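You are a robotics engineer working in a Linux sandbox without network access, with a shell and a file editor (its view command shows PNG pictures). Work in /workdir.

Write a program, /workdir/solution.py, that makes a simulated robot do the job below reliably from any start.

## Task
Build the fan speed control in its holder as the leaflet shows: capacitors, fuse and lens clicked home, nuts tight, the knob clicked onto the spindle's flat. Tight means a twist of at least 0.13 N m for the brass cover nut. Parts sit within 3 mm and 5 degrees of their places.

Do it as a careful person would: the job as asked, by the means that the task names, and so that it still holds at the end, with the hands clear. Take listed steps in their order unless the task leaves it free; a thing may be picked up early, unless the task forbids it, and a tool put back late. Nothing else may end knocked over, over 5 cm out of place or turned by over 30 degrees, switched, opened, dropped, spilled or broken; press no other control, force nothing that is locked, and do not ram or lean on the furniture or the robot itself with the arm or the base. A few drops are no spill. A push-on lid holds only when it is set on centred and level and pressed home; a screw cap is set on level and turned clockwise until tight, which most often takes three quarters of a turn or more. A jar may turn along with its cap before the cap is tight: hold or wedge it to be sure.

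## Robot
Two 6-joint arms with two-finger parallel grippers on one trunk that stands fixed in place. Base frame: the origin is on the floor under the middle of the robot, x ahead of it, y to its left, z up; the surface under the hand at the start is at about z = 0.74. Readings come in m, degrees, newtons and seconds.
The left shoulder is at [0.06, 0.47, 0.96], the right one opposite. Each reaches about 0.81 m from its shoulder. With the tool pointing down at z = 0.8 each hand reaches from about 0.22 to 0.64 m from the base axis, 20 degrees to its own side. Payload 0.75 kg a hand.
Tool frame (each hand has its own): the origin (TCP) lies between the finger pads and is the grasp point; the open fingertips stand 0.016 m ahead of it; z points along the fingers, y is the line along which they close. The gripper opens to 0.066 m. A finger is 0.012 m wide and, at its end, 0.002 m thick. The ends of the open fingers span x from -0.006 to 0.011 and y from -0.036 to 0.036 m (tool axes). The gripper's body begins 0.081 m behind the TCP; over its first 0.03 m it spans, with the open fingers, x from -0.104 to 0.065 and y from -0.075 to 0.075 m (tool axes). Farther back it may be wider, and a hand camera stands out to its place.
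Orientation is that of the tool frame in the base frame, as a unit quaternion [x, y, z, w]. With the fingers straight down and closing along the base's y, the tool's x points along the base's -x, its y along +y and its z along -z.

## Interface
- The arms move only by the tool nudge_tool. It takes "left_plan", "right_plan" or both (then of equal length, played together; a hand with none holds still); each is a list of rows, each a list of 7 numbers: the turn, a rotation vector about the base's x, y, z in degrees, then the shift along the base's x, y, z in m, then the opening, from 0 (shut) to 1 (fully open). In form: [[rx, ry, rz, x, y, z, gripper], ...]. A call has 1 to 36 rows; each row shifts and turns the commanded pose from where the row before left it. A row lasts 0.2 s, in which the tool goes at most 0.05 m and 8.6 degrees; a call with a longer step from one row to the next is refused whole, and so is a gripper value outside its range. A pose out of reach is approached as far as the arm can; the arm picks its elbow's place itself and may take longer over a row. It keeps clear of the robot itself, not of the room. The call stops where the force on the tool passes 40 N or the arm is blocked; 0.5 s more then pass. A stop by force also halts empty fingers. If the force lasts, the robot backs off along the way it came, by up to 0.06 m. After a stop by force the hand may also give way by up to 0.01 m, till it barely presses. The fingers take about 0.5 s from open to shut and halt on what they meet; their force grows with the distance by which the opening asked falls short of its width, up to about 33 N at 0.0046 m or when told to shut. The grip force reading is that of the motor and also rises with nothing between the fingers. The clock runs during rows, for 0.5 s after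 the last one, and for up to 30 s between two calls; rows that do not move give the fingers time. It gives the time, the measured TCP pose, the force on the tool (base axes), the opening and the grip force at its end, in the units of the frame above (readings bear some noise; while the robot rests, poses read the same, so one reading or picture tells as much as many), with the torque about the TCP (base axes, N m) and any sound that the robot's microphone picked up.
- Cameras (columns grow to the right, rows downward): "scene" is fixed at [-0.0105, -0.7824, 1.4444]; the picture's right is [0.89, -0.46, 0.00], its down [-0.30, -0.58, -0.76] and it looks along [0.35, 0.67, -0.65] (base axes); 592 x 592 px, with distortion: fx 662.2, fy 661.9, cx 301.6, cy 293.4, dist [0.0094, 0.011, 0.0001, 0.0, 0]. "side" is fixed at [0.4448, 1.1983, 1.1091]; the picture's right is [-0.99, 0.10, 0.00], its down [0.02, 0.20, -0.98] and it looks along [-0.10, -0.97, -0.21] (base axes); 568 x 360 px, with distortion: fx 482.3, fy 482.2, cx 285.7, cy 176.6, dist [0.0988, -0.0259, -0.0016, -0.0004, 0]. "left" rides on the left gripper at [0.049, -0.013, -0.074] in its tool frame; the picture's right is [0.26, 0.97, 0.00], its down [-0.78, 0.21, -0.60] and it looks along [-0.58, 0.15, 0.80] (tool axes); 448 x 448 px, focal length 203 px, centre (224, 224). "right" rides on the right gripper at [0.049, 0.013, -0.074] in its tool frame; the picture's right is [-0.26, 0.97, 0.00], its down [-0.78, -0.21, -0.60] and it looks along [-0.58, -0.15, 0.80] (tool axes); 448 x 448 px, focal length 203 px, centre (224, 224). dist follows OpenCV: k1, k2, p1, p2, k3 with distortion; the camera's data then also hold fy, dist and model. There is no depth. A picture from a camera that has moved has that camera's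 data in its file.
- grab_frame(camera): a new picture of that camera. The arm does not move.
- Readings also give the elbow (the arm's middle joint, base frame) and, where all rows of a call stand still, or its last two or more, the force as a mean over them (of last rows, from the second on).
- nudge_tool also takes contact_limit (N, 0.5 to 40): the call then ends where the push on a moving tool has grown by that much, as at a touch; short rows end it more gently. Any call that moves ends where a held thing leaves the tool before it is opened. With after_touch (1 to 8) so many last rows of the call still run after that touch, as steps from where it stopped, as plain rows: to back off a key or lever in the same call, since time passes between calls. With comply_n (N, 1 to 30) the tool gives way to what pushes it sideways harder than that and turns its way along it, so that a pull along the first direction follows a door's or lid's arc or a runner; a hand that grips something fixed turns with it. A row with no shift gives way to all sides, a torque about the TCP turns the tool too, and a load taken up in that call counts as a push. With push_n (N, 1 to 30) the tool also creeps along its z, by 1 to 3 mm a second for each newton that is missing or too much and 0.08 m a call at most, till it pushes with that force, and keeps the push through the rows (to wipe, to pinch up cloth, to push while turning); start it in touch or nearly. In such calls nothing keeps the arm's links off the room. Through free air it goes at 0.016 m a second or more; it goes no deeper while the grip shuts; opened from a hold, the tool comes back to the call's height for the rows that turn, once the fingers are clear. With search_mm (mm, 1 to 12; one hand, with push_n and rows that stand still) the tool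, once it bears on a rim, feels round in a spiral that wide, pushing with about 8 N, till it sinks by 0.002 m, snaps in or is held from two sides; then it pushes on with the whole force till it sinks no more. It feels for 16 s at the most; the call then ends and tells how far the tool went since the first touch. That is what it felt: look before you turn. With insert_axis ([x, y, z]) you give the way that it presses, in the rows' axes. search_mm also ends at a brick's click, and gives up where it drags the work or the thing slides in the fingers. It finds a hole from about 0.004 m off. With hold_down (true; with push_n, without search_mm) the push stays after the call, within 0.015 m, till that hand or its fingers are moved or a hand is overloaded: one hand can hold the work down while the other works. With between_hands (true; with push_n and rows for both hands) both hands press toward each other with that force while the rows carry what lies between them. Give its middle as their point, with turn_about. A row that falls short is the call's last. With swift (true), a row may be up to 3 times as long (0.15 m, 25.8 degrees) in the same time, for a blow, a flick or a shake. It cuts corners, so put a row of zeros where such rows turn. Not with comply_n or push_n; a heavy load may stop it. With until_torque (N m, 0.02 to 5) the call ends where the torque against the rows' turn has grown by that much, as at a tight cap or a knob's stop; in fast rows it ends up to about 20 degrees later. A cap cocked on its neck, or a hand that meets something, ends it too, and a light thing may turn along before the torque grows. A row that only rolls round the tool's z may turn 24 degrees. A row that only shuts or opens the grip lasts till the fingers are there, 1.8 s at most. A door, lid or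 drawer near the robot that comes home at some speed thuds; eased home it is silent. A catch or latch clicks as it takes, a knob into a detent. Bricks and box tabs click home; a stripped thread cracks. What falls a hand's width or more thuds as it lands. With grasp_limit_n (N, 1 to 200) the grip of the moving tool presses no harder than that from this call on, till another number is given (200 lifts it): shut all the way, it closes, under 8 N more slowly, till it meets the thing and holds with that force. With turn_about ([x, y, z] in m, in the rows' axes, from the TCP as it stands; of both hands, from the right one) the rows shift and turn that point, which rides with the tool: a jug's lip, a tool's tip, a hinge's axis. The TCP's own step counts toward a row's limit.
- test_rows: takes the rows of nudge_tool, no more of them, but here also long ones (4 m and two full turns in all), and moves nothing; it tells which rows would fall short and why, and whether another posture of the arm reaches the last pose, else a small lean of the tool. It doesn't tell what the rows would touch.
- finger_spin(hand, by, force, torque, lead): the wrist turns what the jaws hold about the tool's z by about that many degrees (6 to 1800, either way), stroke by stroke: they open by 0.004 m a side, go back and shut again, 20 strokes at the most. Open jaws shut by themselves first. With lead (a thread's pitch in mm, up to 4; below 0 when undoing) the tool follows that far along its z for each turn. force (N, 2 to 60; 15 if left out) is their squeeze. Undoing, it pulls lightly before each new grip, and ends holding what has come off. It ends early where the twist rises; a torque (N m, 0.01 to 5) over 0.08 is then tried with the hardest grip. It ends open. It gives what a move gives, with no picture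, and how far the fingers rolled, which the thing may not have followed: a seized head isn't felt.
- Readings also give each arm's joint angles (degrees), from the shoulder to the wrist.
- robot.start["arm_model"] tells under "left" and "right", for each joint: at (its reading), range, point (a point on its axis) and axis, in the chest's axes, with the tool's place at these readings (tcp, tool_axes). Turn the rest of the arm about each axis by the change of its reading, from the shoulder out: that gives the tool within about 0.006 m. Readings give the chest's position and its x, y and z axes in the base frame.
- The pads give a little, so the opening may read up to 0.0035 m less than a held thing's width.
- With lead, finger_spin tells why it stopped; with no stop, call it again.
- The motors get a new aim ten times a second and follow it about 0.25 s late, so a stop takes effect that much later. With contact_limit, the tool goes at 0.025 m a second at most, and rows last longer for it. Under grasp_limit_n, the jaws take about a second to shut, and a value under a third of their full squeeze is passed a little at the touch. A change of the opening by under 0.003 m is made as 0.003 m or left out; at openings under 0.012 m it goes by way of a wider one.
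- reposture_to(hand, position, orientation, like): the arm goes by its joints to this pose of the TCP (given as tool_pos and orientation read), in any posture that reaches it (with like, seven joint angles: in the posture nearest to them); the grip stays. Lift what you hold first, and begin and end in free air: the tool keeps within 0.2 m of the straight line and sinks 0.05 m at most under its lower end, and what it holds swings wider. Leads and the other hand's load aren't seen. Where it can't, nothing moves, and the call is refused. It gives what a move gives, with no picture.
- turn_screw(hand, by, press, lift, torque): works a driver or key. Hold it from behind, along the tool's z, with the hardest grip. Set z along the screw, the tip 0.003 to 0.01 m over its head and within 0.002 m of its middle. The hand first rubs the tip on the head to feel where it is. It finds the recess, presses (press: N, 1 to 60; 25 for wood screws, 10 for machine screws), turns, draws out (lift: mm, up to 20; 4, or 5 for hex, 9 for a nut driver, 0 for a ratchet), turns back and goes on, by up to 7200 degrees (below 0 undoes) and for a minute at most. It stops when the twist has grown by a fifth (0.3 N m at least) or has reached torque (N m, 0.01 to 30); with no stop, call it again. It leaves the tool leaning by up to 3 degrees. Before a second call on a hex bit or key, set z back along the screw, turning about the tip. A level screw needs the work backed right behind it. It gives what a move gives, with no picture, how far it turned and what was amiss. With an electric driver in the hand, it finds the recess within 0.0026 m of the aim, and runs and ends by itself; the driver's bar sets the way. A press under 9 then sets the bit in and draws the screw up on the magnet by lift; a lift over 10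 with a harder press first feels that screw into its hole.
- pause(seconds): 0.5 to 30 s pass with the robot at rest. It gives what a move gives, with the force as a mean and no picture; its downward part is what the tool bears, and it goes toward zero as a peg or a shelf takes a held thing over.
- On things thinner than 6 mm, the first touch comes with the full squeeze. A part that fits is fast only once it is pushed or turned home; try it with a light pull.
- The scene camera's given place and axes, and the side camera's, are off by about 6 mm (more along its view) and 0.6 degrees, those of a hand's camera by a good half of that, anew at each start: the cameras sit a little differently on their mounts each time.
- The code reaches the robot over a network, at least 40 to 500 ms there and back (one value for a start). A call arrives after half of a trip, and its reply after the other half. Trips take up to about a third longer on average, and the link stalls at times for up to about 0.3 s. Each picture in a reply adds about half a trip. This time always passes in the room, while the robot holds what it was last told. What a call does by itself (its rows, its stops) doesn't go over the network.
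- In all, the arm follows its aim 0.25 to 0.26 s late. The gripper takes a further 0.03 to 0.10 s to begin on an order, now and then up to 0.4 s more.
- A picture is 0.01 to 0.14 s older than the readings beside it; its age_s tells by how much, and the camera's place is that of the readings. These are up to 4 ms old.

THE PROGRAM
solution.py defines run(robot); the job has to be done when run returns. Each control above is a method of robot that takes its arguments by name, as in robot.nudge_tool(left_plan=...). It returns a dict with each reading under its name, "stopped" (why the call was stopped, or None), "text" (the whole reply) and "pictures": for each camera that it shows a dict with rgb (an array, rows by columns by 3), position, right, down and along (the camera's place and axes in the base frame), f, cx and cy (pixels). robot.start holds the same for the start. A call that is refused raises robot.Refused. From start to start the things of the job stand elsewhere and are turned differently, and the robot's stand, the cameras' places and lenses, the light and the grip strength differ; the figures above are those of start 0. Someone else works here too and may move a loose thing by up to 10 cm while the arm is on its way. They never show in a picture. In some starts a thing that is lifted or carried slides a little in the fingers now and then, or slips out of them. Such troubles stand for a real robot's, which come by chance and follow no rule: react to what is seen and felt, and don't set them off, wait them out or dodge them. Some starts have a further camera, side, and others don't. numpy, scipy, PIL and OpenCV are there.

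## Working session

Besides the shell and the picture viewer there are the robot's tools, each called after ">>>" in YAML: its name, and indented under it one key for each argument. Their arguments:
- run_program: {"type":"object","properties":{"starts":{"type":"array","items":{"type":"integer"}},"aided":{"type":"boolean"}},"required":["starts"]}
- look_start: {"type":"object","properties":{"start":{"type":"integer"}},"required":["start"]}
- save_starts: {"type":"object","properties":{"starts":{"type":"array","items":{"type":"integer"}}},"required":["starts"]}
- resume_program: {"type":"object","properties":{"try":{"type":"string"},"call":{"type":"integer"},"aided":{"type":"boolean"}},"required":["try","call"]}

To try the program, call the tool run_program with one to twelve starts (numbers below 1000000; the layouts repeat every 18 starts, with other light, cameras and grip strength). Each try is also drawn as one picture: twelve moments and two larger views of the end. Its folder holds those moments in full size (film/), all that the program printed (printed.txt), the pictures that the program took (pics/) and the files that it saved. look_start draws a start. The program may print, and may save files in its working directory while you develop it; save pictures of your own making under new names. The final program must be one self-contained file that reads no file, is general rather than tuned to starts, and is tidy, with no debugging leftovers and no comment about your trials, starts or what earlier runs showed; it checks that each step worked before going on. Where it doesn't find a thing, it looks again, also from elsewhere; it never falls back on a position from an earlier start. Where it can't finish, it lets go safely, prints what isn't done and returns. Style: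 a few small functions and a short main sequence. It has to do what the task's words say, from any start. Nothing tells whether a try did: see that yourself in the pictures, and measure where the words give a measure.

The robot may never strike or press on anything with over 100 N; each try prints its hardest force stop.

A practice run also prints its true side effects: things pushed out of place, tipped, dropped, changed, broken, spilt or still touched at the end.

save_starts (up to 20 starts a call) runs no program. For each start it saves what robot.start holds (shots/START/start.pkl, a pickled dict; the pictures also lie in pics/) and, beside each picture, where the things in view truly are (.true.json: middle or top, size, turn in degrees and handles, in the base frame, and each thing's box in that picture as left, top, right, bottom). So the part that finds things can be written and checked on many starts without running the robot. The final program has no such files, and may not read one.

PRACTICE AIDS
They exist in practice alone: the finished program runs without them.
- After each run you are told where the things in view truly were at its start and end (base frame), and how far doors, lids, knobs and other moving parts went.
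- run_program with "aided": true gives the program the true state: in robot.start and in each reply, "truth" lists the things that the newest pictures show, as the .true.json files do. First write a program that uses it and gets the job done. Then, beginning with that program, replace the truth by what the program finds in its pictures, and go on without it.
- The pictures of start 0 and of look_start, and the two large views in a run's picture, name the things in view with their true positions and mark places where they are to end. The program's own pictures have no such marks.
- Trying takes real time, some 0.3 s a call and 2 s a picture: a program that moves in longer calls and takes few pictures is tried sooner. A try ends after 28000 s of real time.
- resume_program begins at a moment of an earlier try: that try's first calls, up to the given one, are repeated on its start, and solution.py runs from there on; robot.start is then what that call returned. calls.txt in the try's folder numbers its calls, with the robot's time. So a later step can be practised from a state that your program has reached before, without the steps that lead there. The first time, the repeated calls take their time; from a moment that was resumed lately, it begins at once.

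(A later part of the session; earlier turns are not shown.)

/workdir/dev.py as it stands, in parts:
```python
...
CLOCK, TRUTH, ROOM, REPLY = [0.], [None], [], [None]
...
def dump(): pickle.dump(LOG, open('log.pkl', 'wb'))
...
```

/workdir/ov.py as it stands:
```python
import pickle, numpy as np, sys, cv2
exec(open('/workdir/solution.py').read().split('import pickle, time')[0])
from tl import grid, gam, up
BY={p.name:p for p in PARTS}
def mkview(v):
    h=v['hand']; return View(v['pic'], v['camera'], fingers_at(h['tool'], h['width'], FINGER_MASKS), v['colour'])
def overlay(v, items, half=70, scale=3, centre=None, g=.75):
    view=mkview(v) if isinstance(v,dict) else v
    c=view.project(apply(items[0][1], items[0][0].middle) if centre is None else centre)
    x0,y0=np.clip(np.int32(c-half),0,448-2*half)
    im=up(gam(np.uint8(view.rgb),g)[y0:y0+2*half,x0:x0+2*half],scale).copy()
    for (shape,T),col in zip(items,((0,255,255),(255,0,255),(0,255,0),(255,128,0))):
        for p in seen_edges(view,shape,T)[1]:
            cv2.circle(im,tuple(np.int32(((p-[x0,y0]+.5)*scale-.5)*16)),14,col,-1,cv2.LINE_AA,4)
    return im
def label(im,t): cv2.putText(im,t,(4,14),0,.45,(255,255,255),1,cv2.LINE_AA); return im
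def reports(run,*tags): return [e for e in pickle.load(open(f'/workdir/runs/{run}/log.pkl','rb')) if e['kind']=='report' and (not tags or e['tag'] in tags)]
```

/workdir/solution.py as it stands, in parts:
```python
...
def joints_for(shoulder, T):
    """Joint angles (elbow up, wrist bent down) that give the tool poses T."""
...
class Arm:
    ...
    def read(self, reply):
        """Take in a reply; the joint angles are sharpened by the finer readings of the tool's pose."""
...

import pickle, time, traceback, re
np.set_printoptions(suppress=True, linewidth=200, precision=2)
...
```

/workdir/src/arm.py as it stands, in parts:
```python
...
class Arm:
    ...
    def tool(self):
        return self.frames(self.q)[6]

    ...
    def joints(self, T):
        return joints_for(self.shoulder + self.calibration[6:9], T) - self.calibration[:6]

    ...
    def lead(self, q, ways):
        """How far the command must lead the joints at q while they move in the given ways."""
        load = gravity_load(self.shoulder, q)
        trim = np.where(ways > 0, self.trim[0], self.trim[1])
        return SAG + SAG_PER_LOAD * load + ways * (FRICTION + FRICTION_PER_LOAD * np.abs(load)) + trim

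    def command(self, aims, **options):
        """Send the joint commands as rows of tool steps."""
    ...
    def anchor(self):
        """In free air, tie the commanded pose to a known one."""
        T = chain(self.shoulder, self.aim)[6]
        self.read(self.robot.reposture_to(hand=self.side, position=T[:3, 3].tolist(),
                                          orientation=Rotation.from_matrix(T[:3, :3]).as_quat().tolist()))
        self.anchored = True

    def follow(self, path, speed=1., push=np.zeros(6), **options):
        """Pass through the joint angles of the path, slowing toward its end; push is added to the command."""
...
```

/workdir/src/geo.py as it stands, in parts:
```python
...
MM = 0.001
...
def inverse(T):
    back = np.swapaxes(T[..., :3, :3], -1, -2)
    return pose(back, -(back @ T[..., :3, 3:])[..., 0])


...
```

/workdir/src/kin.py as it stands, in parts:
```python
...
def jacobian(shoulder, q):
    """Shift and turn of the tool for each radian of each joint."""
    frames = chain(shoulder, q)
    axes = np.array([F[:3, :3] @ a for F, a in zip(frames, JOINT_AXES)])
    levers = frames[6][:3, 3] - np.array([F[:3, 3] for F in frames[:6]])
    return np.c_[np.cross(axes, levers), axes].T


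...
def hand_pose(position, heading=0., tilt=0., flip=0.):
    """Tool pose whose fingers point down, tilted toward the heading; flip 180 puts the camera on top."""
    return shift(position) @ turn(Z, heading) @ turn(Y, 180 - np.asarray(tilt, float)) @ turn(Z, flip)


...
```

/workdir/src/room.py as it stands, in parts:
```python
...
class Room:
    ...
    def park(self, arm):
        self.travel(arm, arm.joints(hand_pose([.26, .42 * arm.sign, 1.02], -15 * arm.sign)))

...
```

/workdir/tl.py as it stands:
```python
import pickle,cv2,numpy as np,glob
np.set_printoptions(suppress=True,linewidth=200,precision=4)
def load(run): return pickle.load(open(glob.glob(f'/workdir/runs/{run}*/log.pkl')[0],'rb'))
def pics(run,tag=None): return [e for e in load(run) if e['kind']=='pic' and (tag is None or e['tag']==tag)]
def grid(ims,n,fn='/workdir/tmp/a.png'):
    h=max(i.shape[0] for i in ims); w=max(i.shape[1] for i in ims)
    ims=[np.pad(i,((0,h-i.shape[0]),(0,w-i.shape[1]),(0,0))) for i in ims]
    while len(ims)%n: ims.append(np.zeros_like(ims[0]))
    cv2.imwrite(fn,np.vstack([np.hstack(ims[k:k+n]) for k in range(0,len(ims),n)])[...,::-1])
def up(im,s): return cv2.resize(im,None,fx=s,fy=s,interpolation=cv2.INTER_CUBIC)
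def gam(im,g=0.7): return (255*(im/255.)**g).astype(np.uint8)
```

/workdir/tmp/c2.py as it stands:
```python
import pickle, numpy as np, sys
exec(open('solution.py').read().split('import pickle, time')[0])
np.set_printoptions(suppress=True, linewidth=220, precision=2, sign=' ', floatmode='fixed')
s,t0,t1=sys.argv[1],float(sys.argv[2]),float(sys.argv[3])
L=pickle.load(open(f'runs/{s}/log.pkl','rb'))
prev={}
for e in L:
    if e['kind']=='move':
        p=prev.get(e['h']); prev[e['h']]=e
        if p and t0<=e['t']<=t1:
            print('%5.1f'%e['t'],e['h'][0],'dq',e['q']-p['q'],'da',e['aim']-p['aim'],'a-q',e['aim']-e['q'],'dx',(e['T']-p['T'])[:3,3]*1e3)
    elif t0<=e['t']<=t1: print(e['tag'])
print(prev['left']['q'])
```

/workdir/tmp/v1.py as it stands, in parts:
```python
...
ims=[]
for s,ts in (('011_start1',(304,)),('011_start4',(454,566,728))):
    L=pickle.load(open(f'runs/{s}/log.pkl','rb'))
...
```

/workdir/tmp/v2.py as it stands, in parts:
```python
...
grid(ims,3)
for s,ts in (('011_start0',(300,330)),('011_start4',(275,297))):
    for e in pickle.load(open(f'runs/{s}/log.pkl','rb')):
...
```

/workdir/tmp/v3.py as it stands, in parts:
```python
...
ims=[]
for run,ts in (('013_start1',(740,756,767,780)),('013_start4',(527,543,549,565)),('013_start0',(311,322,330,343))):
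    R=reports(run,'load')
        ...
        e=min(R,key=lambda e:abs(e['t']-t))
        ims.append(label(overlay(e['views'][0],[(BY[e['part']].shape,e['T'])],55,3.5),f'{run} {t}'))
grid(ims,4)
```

View /workdir/tmp/a.png

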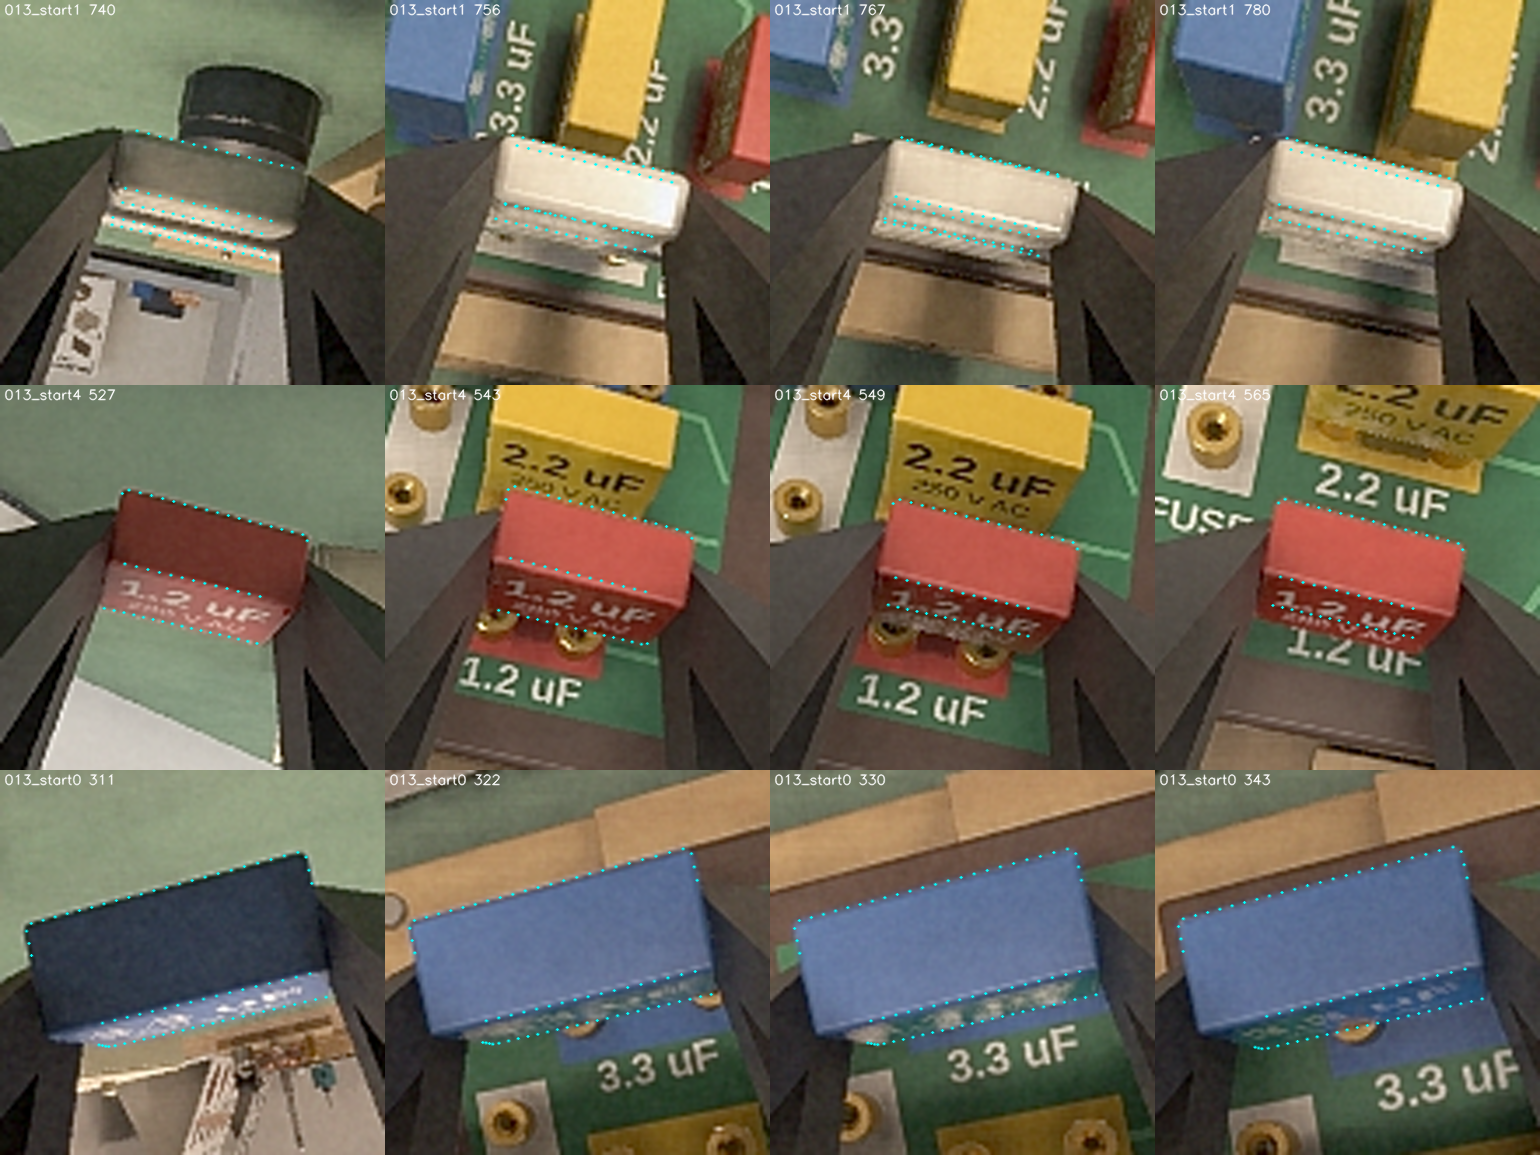

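```bash
cd /workdir && cat > tmp/v4.py <<'EOF'
from ov import *
ims=[]
for run,ts in (('013_start1',(740,756,767)),('013_start4',(527,543,549)),('011_start4',(706,718,728)),('011_start4',(540,556,566)),('011_start1',(225,240,240)),('011_start4',(237,241,241))):
    R=reports(run,'load'); held=None
    for t in ts:
        e=min(R,key=lambda e:abs(e['t']-t)); tool=e['views'][0]['hand']['tool']
        if held is None: held=inverse(tool)@e['T']
        ims.append(label(overlay(e['views'][0],[(BY[e['part']].shape,tool@held)],42,3),f'{run} {t}'))
grid(ims,6)
EOF
./py tmp/v4.py
```

```text
(no output)
```

View /workdir/tmp/a.png

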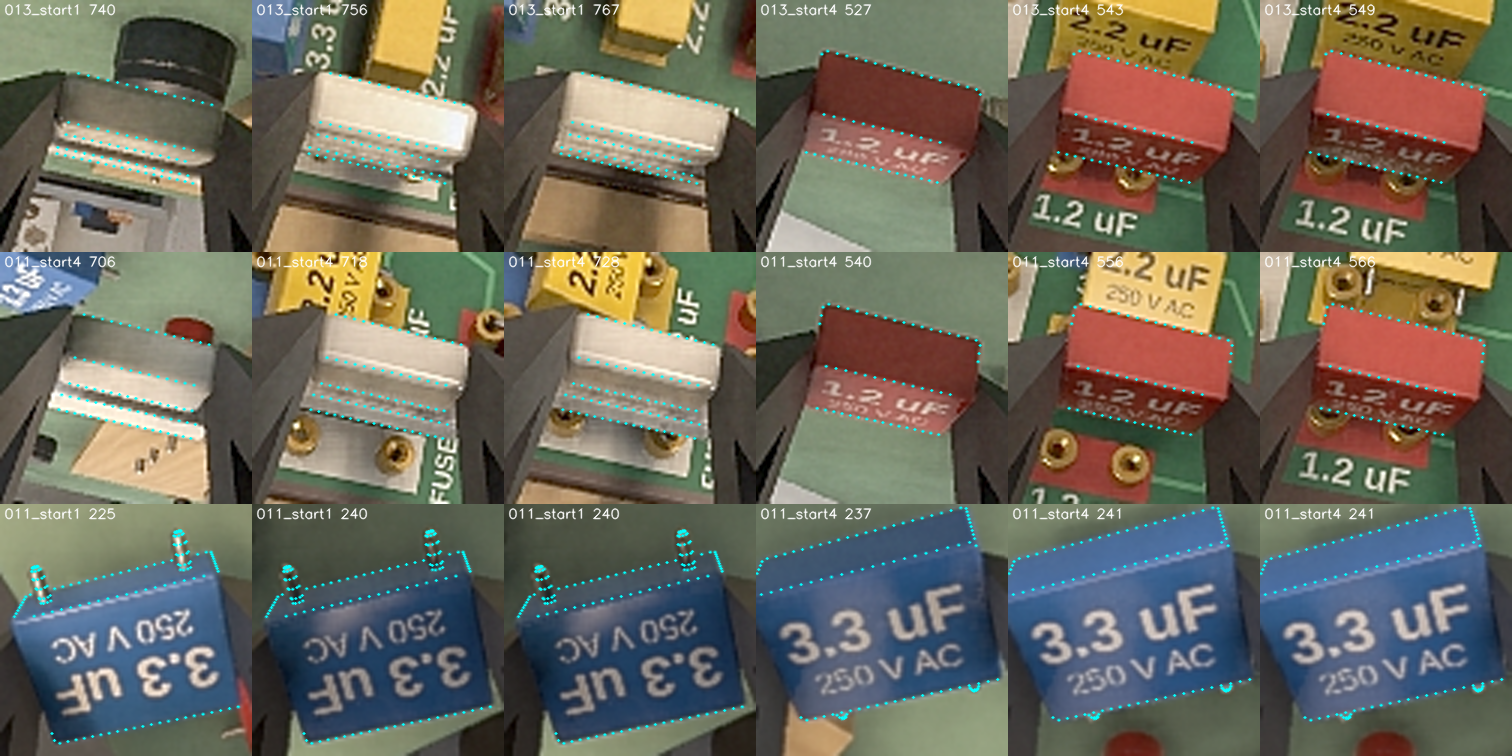

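```bash
cd /workdir && cat > tmp/e12.py <<'EOF'
def run(robot):
    room = Room(robot); out = {}
    try:
        for arm in room.arms: arm.anchor()
        room.park(room.arms[0])
        arm = room.arms[1]
        q0 = arm.joints(hand_pose([.5, .1, .93], 0, 38, 180))
        arm.follow([q0]); arm.anchor()
        centre = q0 + arm.lead(q0, np.zeros(6))
        def go(aims, tag):
            arm.command(list(aims)); out.setdefault(tag, []).append(np.r_[arm.aim - centre, arm.q - q0, REPLY[0]['left_joint angles']])
        E = np.eye(6)
        go([centre] * 2, 'zero')
        for j in (4, 3, 2):
            for k in list(range(1, 13)) + list(range(11, -1, -1)): go([centre + k * .1 * E[j]], f'j{j}')
        for n in range(12): go([centre + E[5] * .002 * (n % 2)], 'tiny')
        down = np.linalg.solve(np.radians(jacobian(arm.shoulder, q0)), -MM * E[2])
        for n in range(12): go([centre - down * d for d in (8, 16, 16, 12, 8, 4, 2, 0)], 'outback')
        for n in range(12): go([centre - down * d for d in (8, 16, 16, 12, 8, 4, 2, 0, 0, 0, 0, 0, 0, 0)], 'outback wait')
        for n in range(8):
            go([centre - down * 16] * 2, 'x'); arm.aim = centre; arm.anchor(); go([centre], 'repost')
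        band = np.array([.26, .8, .4, .3, .25, .4]); rng = np.random.default_rng(0)
        for n in range(10):
            go([centre + rng.normal(size=6) * .5], 'kick')
            go([centre + band * a * (-1) ** i for i, a in enumerate(np.linspace(1.8, .5, 12))] + [centre], 'dither')
    except Exception: traceback.print_exc(file=__import__('sys').stdout)
    pickle.dump(out, open('out.pkl', 'wb'))
EOF
./mk dev.py tmp/e12.py
```

```text
1568 solution.py
```

>>> run_program:
  starts: [1]
  aided: true

```text
start 1: the program ran to its end; ended at 208 s after 158 calls; force stops 0; side effects: none; picture: runs/014_start1/film.png
truly, at the start (base frame, m): white contact disc middle [0.439, 0.241, 0.744], turned -16.0 degrees; wiper spindle middle [0.545, -0.19, 0.781], turned 72.0 degrees; pressure spring middle [0.624, -0.107, 0.746], turned -4.0 degrees; cream cover middle [0.582, 0.271, 0.763], turned -92.0 degrees; red film capacitor middle [0.433, -0.307, 0.745], turned 79.0 degrees; yellow film capacitor middle [0.444, 0.071, 0.746], turned 56.0 degrees; blue film capacitor middle [0.417, -0.264, 0.747], turned -14.0 degrees; porcelain fuse carrier middle [0.437, -0.212, 0.746], turned -61.0 degrees; brass cover nut middle [0.638, -0.337, 0.749], turned -51.0 degrees; brass cover nut middle [0.637, -0.219, 0.749], turned -147.0 degrees; red lamp lens middle [0.682, -0.303, 0.747], turned -85.0 degrees; black pointer knob middle [0.463, -0.011, 0.749], turned 153.0 degrees; speed control base middle [0.565, 0.03, 0.779], turned -90.0 degrees; speed control parts board middle [0.54, -0.235, 0.751], turned -90.0 degrees; speed control leaflet middle [0.721, 0.03, 0.887], turned -90.0 degrees
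truly, at the end (base frame, m): white contact disc middle [0.439, 0.241, 0.744], turned -16.0 degrees; wiper spindle middle [0.545, -0.19, 0.781], turned 72.0 degrees; pressure spring middle [0.624, -0.107, 0.746], turned -4.0 degrees; cream cover middle [0.582, 0.271, 0.763], turned -92.0 degrees; red film capacitor middle [0.433, -0.307, 0.745], turned 79.0 degrees; yellow film capacitor middle [0.444, 0.071, 0.746], turned 56.0 degrees; blue film capacitor middle [0.417, -0.264, 0.747], turned -14.0 degrees; porcelain fuse carrier middle [0.437, -0.212, 0.746], turned -61.0 degrees; brass cover nut middle [0.638, -0.337, 0.749], turned -51.0 degrees; brass cover nut middle [0.637, -0.219, 0.749], turned -147.0 degrees; red lamp lens middle [0.682, -0.303, 0.747], turned -85.0 degrees; black pointer knob middle [0.463, -0.011, 0.749], turned 153.0 degrees; speed control base middle [0.565, 0.03, 0.779], turned -90.0 degrees; speed control leaflet middle [0.721, 0.03, 0.887], turned -90.0 degrees; speed control parts board middle [0.54, -0.235, 0.751], turned -90.0 degrees
```

```bash
cd /workdir && cat > tmp/c6.py <<'EOF'
import pickle, numpy as np
exec(open('solution.py').read().split('import pickle, time')[0])
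np.set_printoptions(suppress=True, linewidth=220, precision=2, sign=' ', floatmode='fixed')
sh=np.array([.06,.47,.96]); q0=joints_for(sh,hand_pose([.5, .1, .93], 0, 38, 180))
J=np.radians(jacobian(sh,q0))*np.repeat([1e3,57.3],3)[:,None]
o=pickle.load(open(f'runs/014_start1/out.pkl','rb'))
for k in ('j4','j3','j2'):
    a=np.array(o[k]); print(k); print(a[:,int(k[1])]); print(a[:,6:12].T)
for k in ('tiny','outback','outback wait','repost','dither'):
    a=np.array(o[k]); print(k); print(a[:,6:12].T); print('cart',(J@a[:,6:12].T).std(1))
EOF
./py tmp/c6.py
```

```text
j4
[ 0.10  0.20  0.30  0.40  0.50  0.60  0.70  0.80  0.90  1.00  1.10  1.20  1.10  1.00  0.90  0.80  0.70  0.60  0.50  0.40  0.30  0.20  0.10  0.00]
[[ 0.00 -0.00  0.00  0.00 -0.01 -0.01  0.01  0.02  0.00  0.02  0.01  0.01  0.01  0.01  0.01  0.01  0.00  0.00  0.00 -0.01  0.01  0.00  0.00  0.00]
 [ 0.16  0.15  0.15  0.15  0.14  0.14  0.09  0.10  0.08  0.06  0.08  0.09  0.08  0.08  0.07  0.08  0.08  0.08  0.07  0.06  0.02  0.05  0.05  0.04]
 [-0.05 -0.07 -0.11 -0.11 -0.15 -0.15 -0.08 -0.06 -0.06 -0.05 -0.06 -0.09 -0.09 -0.12 -0.12 -0.14 -0.19 -0.19 -0.19 -0.18 -0.15 -0.21 -0.27 -0.27]
 [ 0.01 -0.00 -0.02 -0.02 -0.02 -0.02 -0.03 -0.21  0.08  0.08 -0.17 -0.18 -0.18 -0.18 -0.18 -0.11  0.00  0.00  0.00  0.00 -0.29 -0.35 -0.32 -0.32]
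 [ 0.31  0.31  0.32  0.32  0.31  0.31  0.25  0.78  0.75  0.69  1.07  1.11  1.11  1.10  1.11  1.03  0.78  0.78  0.78  0.79  0.69  0.72  0.37  0.37]
 [ 0.13  0.17  0.13  0.13  0.14  0.14  0.13  0.15  0.06  0.06  0.07  0.07  0.08  0.08  0.08  0.07  0.06  0.06  0.06  0.06  0.27  0.35  0.35  0.35]]
j3
[ 0.10  0.20  0.30  0.40  0.50  0.60  0.70  0.80  0.90  1.00  1.10  1.20  1.10  1.00  0.90  0.80  0.70  0.60  0.50  0.40  0.30  0.20  0.10  0.00]
[[-0.01 -0.01 -0.01  0.00  0.00  0.01  0.02  0.01  0.01 -0.02 -0.01 -0.01 -0.01 -0.01 -0.01 -0.00 -0.00 -0.00 -0.00 -0.02 -0.02 -0.01 -0.02 -0.03]
 [ 0.05  0.05  0.03  0.03  0.01  0.01 -0.01 -0.01 -0.01 -0.01 -0.02 -0.02 -0.02 -0.03 -0.03 -0.03 -0.05 -0.04 -0.03 -0.03 -0.04 -0.04 -0.03 -0.04]
 [-0.31 -0.33 -0.32 -0.35 -0.34 -0.09 -0.09 -0.09 -0.09 -0.05 -0.07 -0.07 -0.07 -0.07 -0.07 -0.08 -0.02 -0.01 -0.04 -0.04 -0.04 -0.06 -0.08 -0.07]
 [-0.28 -0.28 -0.28 -0.31 -0.32  0.72  0.70  0.72  0.72  0.98  0.99  1.03  1.03  1.03  1.03  1.03  1.05  1.07  0.36  0.35  0.35  0.32  0.32  0.32]
 [ 0.40  0.40  0.41  0.40  0.39 -0.34 -0.32 -0.32 -0.32 -0.09 -0.09 -0.11 -0.11 -0.10 -0.10 -0.10 -0.39 -0.41  0.10  0.11  0.11  0.09  0.09  0.09]
 [ 0.31  0.32  0.32  0.43  0.43  0.26  0.23  0.16  0.16  0.17  0.17  0.16  0.16  0.17  0.17  0.17  0.11  0.14  0.02  0.02  0.02  0.09  0.09  0.08]]
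j2
[ 0.10  0.20  0.30  0.40  0.50  0.60  0.70  0.80  0.90  1.00  1.10  1.20  1.10  1.00  0.90  0.80  0.70  0.60  0.50  0.40  0.30  0.20  0.10  0.00]
[[ 0.01  0.00 -0.00 -0.03 -0.04 -0.01  0.00 -0.01 -0.01 -0.02 -0.01 -0.01 -0.02 -0.02 -0.03 -0.03 -0.03 -0.03 -0.03 -0.02 -0.02 -0.03 -0.05 -0.05]
 [-0.02 -0.03 -0.03 -0.09 -0.11 -0.10 -0.12 -0.10 -0.10 -0.10 -0.11 -0.13 -0.13 -0.13 -0.12 -0.13 -0.11 -0.14 -0.16 -0.16 -0.17 -0.16 -0.14 -0.15]
 [-0.10 -0.07 -0.06  0.38  0.40  0.52  0.57  0.57  0.58  0.59  0.73  0.77  0.78  0.78  0.75  0.75  0.69  0.69  0.71  0.68  0.70  0.66  0.46  0.41]
 [ 0.32  0.32  0.31  0.31  0.30  0.32  0.25  0.07  0.10  0.10  0.08  0.09  0.11  0.11  0.11  0.11  0.10 -0.14 -0.25 -0.31 -0.11 -0.12 -0.10 -0.10]
 [-0.11 -0.11 -0.10 -0.25 -0.20 -0.22 -0.23  0.23  0.18  0.18  0.10  0.07  0.11  0.11  0.28  0.29  0.31  0.03 -0.06 -0.03 -0.07 -0.04  0.09  0.13]
 [-0.15 -0.15 -0.15 -0.23 -0.23 -0.29 -0.28 -0.27 -0.25 -0.25 -0.22 -0.23 -0.23 -0.23 -0.26 -0.25 -0.25 -0.17  0.01  0.24  0.25  0.26  0.23  0.25]]
tiny
[[-0.01 -0.01 -0.01 -0.04 -0.05 -0.05 -0.05 -0.06 -0.03 -0.04 -0.05 -0.05]
 [-0.14 -0.13 -0.13 -0.13 -0.14 -0.12 -0.13 -0.13 -0.13 -0.14 -0.14 -0.15]
 [ 0.34  0.28  0.26  0.24  0.23  0.18  0.18  0.17  0.14  0.14  0.13  0.14]
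 [-0.13 -0.14 -0.13  0.09  0.15  0.17  0.17  0.17  0.18  0.20  0.22  0.21]
 [ 0.15  0.18  0.17  0.18  0.19  0.20  0.21  0.21  0.20  0.21  0.21  0.18]
 [ 0.22  0.23  0.23  0.12  0.11  0.10  0.11  0.11  0.12  0.12  0.05  0.04]]
cart [ 0.34  0.16  0.60  0.03  0.13  0.01]
outback
[[-0.06 -0.04 -0.04 -0.03 -0.04 -0.02 -0.03 -0.04 -0.03 -0.02  0.00 -0.02]
 [-0.22 -0.46 -0.47 -0.48 -0.43 -0.48 -0.54 -0.54 -0.56 -0.57 -0.56 -0.54]
 [-0.41 -0.40 -0.81 -0.70 -0.92 -0.45 -0.15 -0.12 -0.53 -0.52 -0.78 -0.66]
 [-0.23 -0.22 -0.29 -0.29 -0.30 -0.19 -0.08 -0.10 -0.21 -0.30 -0.30 -0.29]
 [ 0.12  0.22  0.36  0.20  0.30  0.13 -0.12  0.13  0.09  0.21  0.16  0.29]
 [ 0.33  0.25  0.46  0.54  0.45  0.32  0.16  0.04  0.43  0.53  0.56  0.45]]
cart [ 0.53  0.61  1.59  0.11  0.11  0.09]
outback wait
[[-0.01 -0.00 -0.01 -0.02 -0.03  0.00 -0.01  0.01 -0.01  0.02  0.01  0.01]
 [-0.53 -0.55 -0.53 -0.49 -0.49 -0.50 -0.51 -0.50 -0.56 -0.57 -0.53 -0.50]
 [-0.73 -0.42 -0.51 -0.67 -0.54 -0.35 -0.60 -0.61 -0.61 -0.76 -0.78 -0.46]
 [-0.29 -0.19 -0.22 -0.18 -0.32 -0.12 -0.30 -0.36 -0.30 -0.28 -0.24 -0.24]
 [ 0.19  0.18  0.27  0.19  0.30  0.05  0.21  0.28  0.23  0.21  0.20  0.20]
 [ 0.55  0.26  0.34  0.35  0.43  0.22  0.54  0.62  0.55  0.46  0.40  0.41]]
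cart [ 0.36  0.44  0.88  0.09  0.09  0.06]
repost
[[ 0.01  0.01 -0.01 -0.00 -0.00 -0.00 -0.01 -0.01]
 [-0.56 -0.53 -0.54 -0.54 -0.55 -0.54 -0.56 -0.53]
 [-0.41 -0.43 -0.57 -0.44 -0.36 -0.68 -0.51 -0.64]
 [-0.23 -0.19 -0.23 -0.21 -0.18 -0.26 -0.18 -0.20]
 [ 0.12  0.09  0.19  0.10  0.07  0.21  0.14  0.21]
 [ 0.39  0.37  0.42  0.43  0.35  0.45  0.34  0.42]]
cart [ 0.21  0.26  0.59  0.04  0.04  0.02]
dither
[[ 0.02  0.23  0.02 -0.00 -0.08 -0.13  0.12  0.01  0.05 -0.03]
 [ 0.15 -0.16 -0.16  0.02 -0.26 -0.03  0.06  0.02  0.30  0.12]
 [-0.03  0.12 -0.10  0.50  0.41  0.10  0.26 -0.05 -0.00  0.55]
 [ 0.02  0.03 -0.02  0.23  0.09 -0.09  0.09 -0.19 -0.02  0.11]
 [ 0.11  0.13 -0.24 -0.27 -0.30 -0.35 -0.60 -0.19 -0.33 -0.88]
 [-0.02  0.15 -0.18 -0.13 -0.15 -0.14 -0.06  0.06 -0.36 -0.15]]
cart [ 0.78  1.22  1.80  0.23  0.10  0.18]
```

```bash
cd /workdir && ./py tmp/c2.py 013_start0 455 475 | cut -c1-200; cat > tmp/c7.py <<'EOF'
import pickle, numpy as np
exec(open('solution.py').read().split('import pickle, time')[0])
np.set_printoptions(suppress=True, linewidth=220, precision=2, sign=' ', floatmode='fixed')
L=pickle.load(open(f'runs/013_start0/log.pkl','rb'))
for e in [e for e in L if e['kind']=='move'][-3:]: print(e['q'],e['aim'],e['T'][:3,3])
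L=pickle.load(open(f'runs/013_start4/log.pkl','rb'))
for e in [e for e in L if e['kind']=='move'][-2:]: print(e['q'],e['aim'],e['T'][:3,3], e['T'][:3,2])
print(pickle.load(open('shots/0/start.pkl','rb'))['arm_model']['left']['range'])
# compliance of the wrist from the press ramps
for run,t0,t1 in (('011_start1',316,326),('011_start4',478,503),('011_start4',583,595),('011_start4',742,753.5)):
    M=[e for e in pickle.load(open(f'runs/{run}/log.pkl','rb')) if e['kind']=='move' and t0<=e['t']<=t1]
    sh=np.array([.06,.47,.96]); d=(M[-1]['aim']-M[-1]['q'])-(M[2]['aim']-M[2]['q']); J=jacobian(sh,M[-1]['q'])[:3]
    F=np.linalg.solve(J[:,:3].T,d[:3]/[1.3,.22,.25]); print(run,'d',d,'F',F,'read',M[2]['F']-M[-1]['F'],'tau',J.T@F,'c',d/(J.T@F))
EOF
./py tmp/c7.py
```

```text
455.8 r dq [ 0.17  0.10  0.02  0.08 -0.01 -0.02] da [ 0.04 -0.07  0.04 -0.02 -0.17  0.03] a-q [ 0.27 -0.46 -0.04  0.28 -0.14 -0.16] dx [-1.20  0.67 -0.62]
457.0 r dq [-0.01  0.10  0.06 -0.01 -0.09 -0.02] da [ 0.05  0.04  0.01 -0.09 -0.21  0.09] a-q [ 0.33 -0.52 -0.09  0.20 -0.26 -0.05] dx [-0.32 -0.45 -0.91]
458.6 r dq [-0.03 -0.02  0.07  0.43 -0.42 -0.20] da [ 0.00  0.00  0.00  0.00  0.00  0.00] a-q [ 0.36 -0.50 -0.15 -0.22  0.16  0.15] dx [ 1.01  1.14 -0.18]
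460.9 r dq [ 0.01 -5.08  0.17 -1.36  4.16  2.55] da [-0.04 -6.29  0.46 -1.33  4.06  2.94] a-q [ 0.31 -1.70  0.13 -0.20  0.06  0.54] dx [  0.38   1.16  35.61]
load
469.4 r dq [  27.56   39.20  -63.64 -100.83   61.06  -99.41] da [ 0.00  0.00  0.00  0.00  0.00  0.00] a-q [-27.26 -40.90  63.77 100.63 -60.99  99.94] dx [ 110.45   48.89   81.09]
[-13.99 -29.66 124.94   0.98  86.33  -0.02]
[  33.50   35.88  106.93   33.77   57.94   38.40] [  33.86   35.38  106.78   33.55   58.10   38.55] [ 0.31 -0.20  0.76]
[  33.51   30.80  107.10   32.41   62.10   40.95] [  33.82   29.10  107.23   32.22   62.16   41.48] [ 0.31 -0.20  0.79]
[ 61.07  70.00  43.46 -68.41 123.15 -58.46] [  33.82   29.10  107.23   32.22   62.16   41.48] [ 0.42 -0.15  0.87]
[-40.99  43.94  97.00 -74.11  43.01 123.49] [-41.24  43.43  96.27 -74.08  43.22 123.66] [ 0.35  0.04  0.76] [-0.18 -0.69 -0.70]
[-41.11  39.26  97.85 -69.76  44.32 117.74] [-41.35  37.36  97.89 -70.12  44.46 117.64] [ 0.35  0.04  0.79] [-0.18 -0.69 -0.70]
[[-175.0, 175.0], [-104.0, 70.0], [0.0, 0.0], [2.0, 178.0], [-175.0, 175.0], [-105.0, 126.0], [-175.0, 175.0]]
011_start1 d [-1.09  2.04  1.44 -0.68  0.69 -0.26] F [ -3.39   0.99 -13.42] read [ -4.70   2.70 -11.70] tau [-0.83  9.25  5.77 -1.18  1.24  0.00] c [ 1.30  0.22  0.25  0.58  0.55  -inf]
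011_start4 d [ 0.88  2.66  2.20  1.66  0.74  0.10] F [ -5.85   7.18 -18.79] read [-10.40  11.40 -16.40] tau [  0.68  12.08   8.79   2.19   0.92   0.00] c [ 1.30e+00  2.20e-01  2.50e-01  7.57e-01  8.01e-01  5.73e+14]
011_start4 d [-0.13  1.06  0.69  0.08 -0.17 -0.67] F [-0.91  0.69 -8.98] read [ 0.00 -0.30 -9.30] tau [-0.10  4.82  2.75 -0.98 -0.75 -0.00] c [ 1.30e+00  2.20e-01  2.50e-01 -7.91e-02  2.33e-01  2.67e+16]
011_start4 d [ 1.41  1.87  1.39  0.92  0.05  0.53] F [ -2.72   5.01 -14.89] read [ -3.80   9.10 -10.10] tau [ 1.09  8.49  5.57  2.08 -1.21 -0.00] c [ 1.30e+00  2.20e-01  2.50e-01  4.43e-01 -4.48e-02 -1.85e+15]/workdir/tmp/c7.py:13: RuntimeWarning: divide by zero encountered in divide
  F=np.linalg.solve(J[:,:3].T,d[:3]/[1.3,.22,.25]); print(run,'d',d,'F',F,'read',M[2]['F']-M[-1]['F'],'tau',J.T@F,'c',d/(J.T@F))
```

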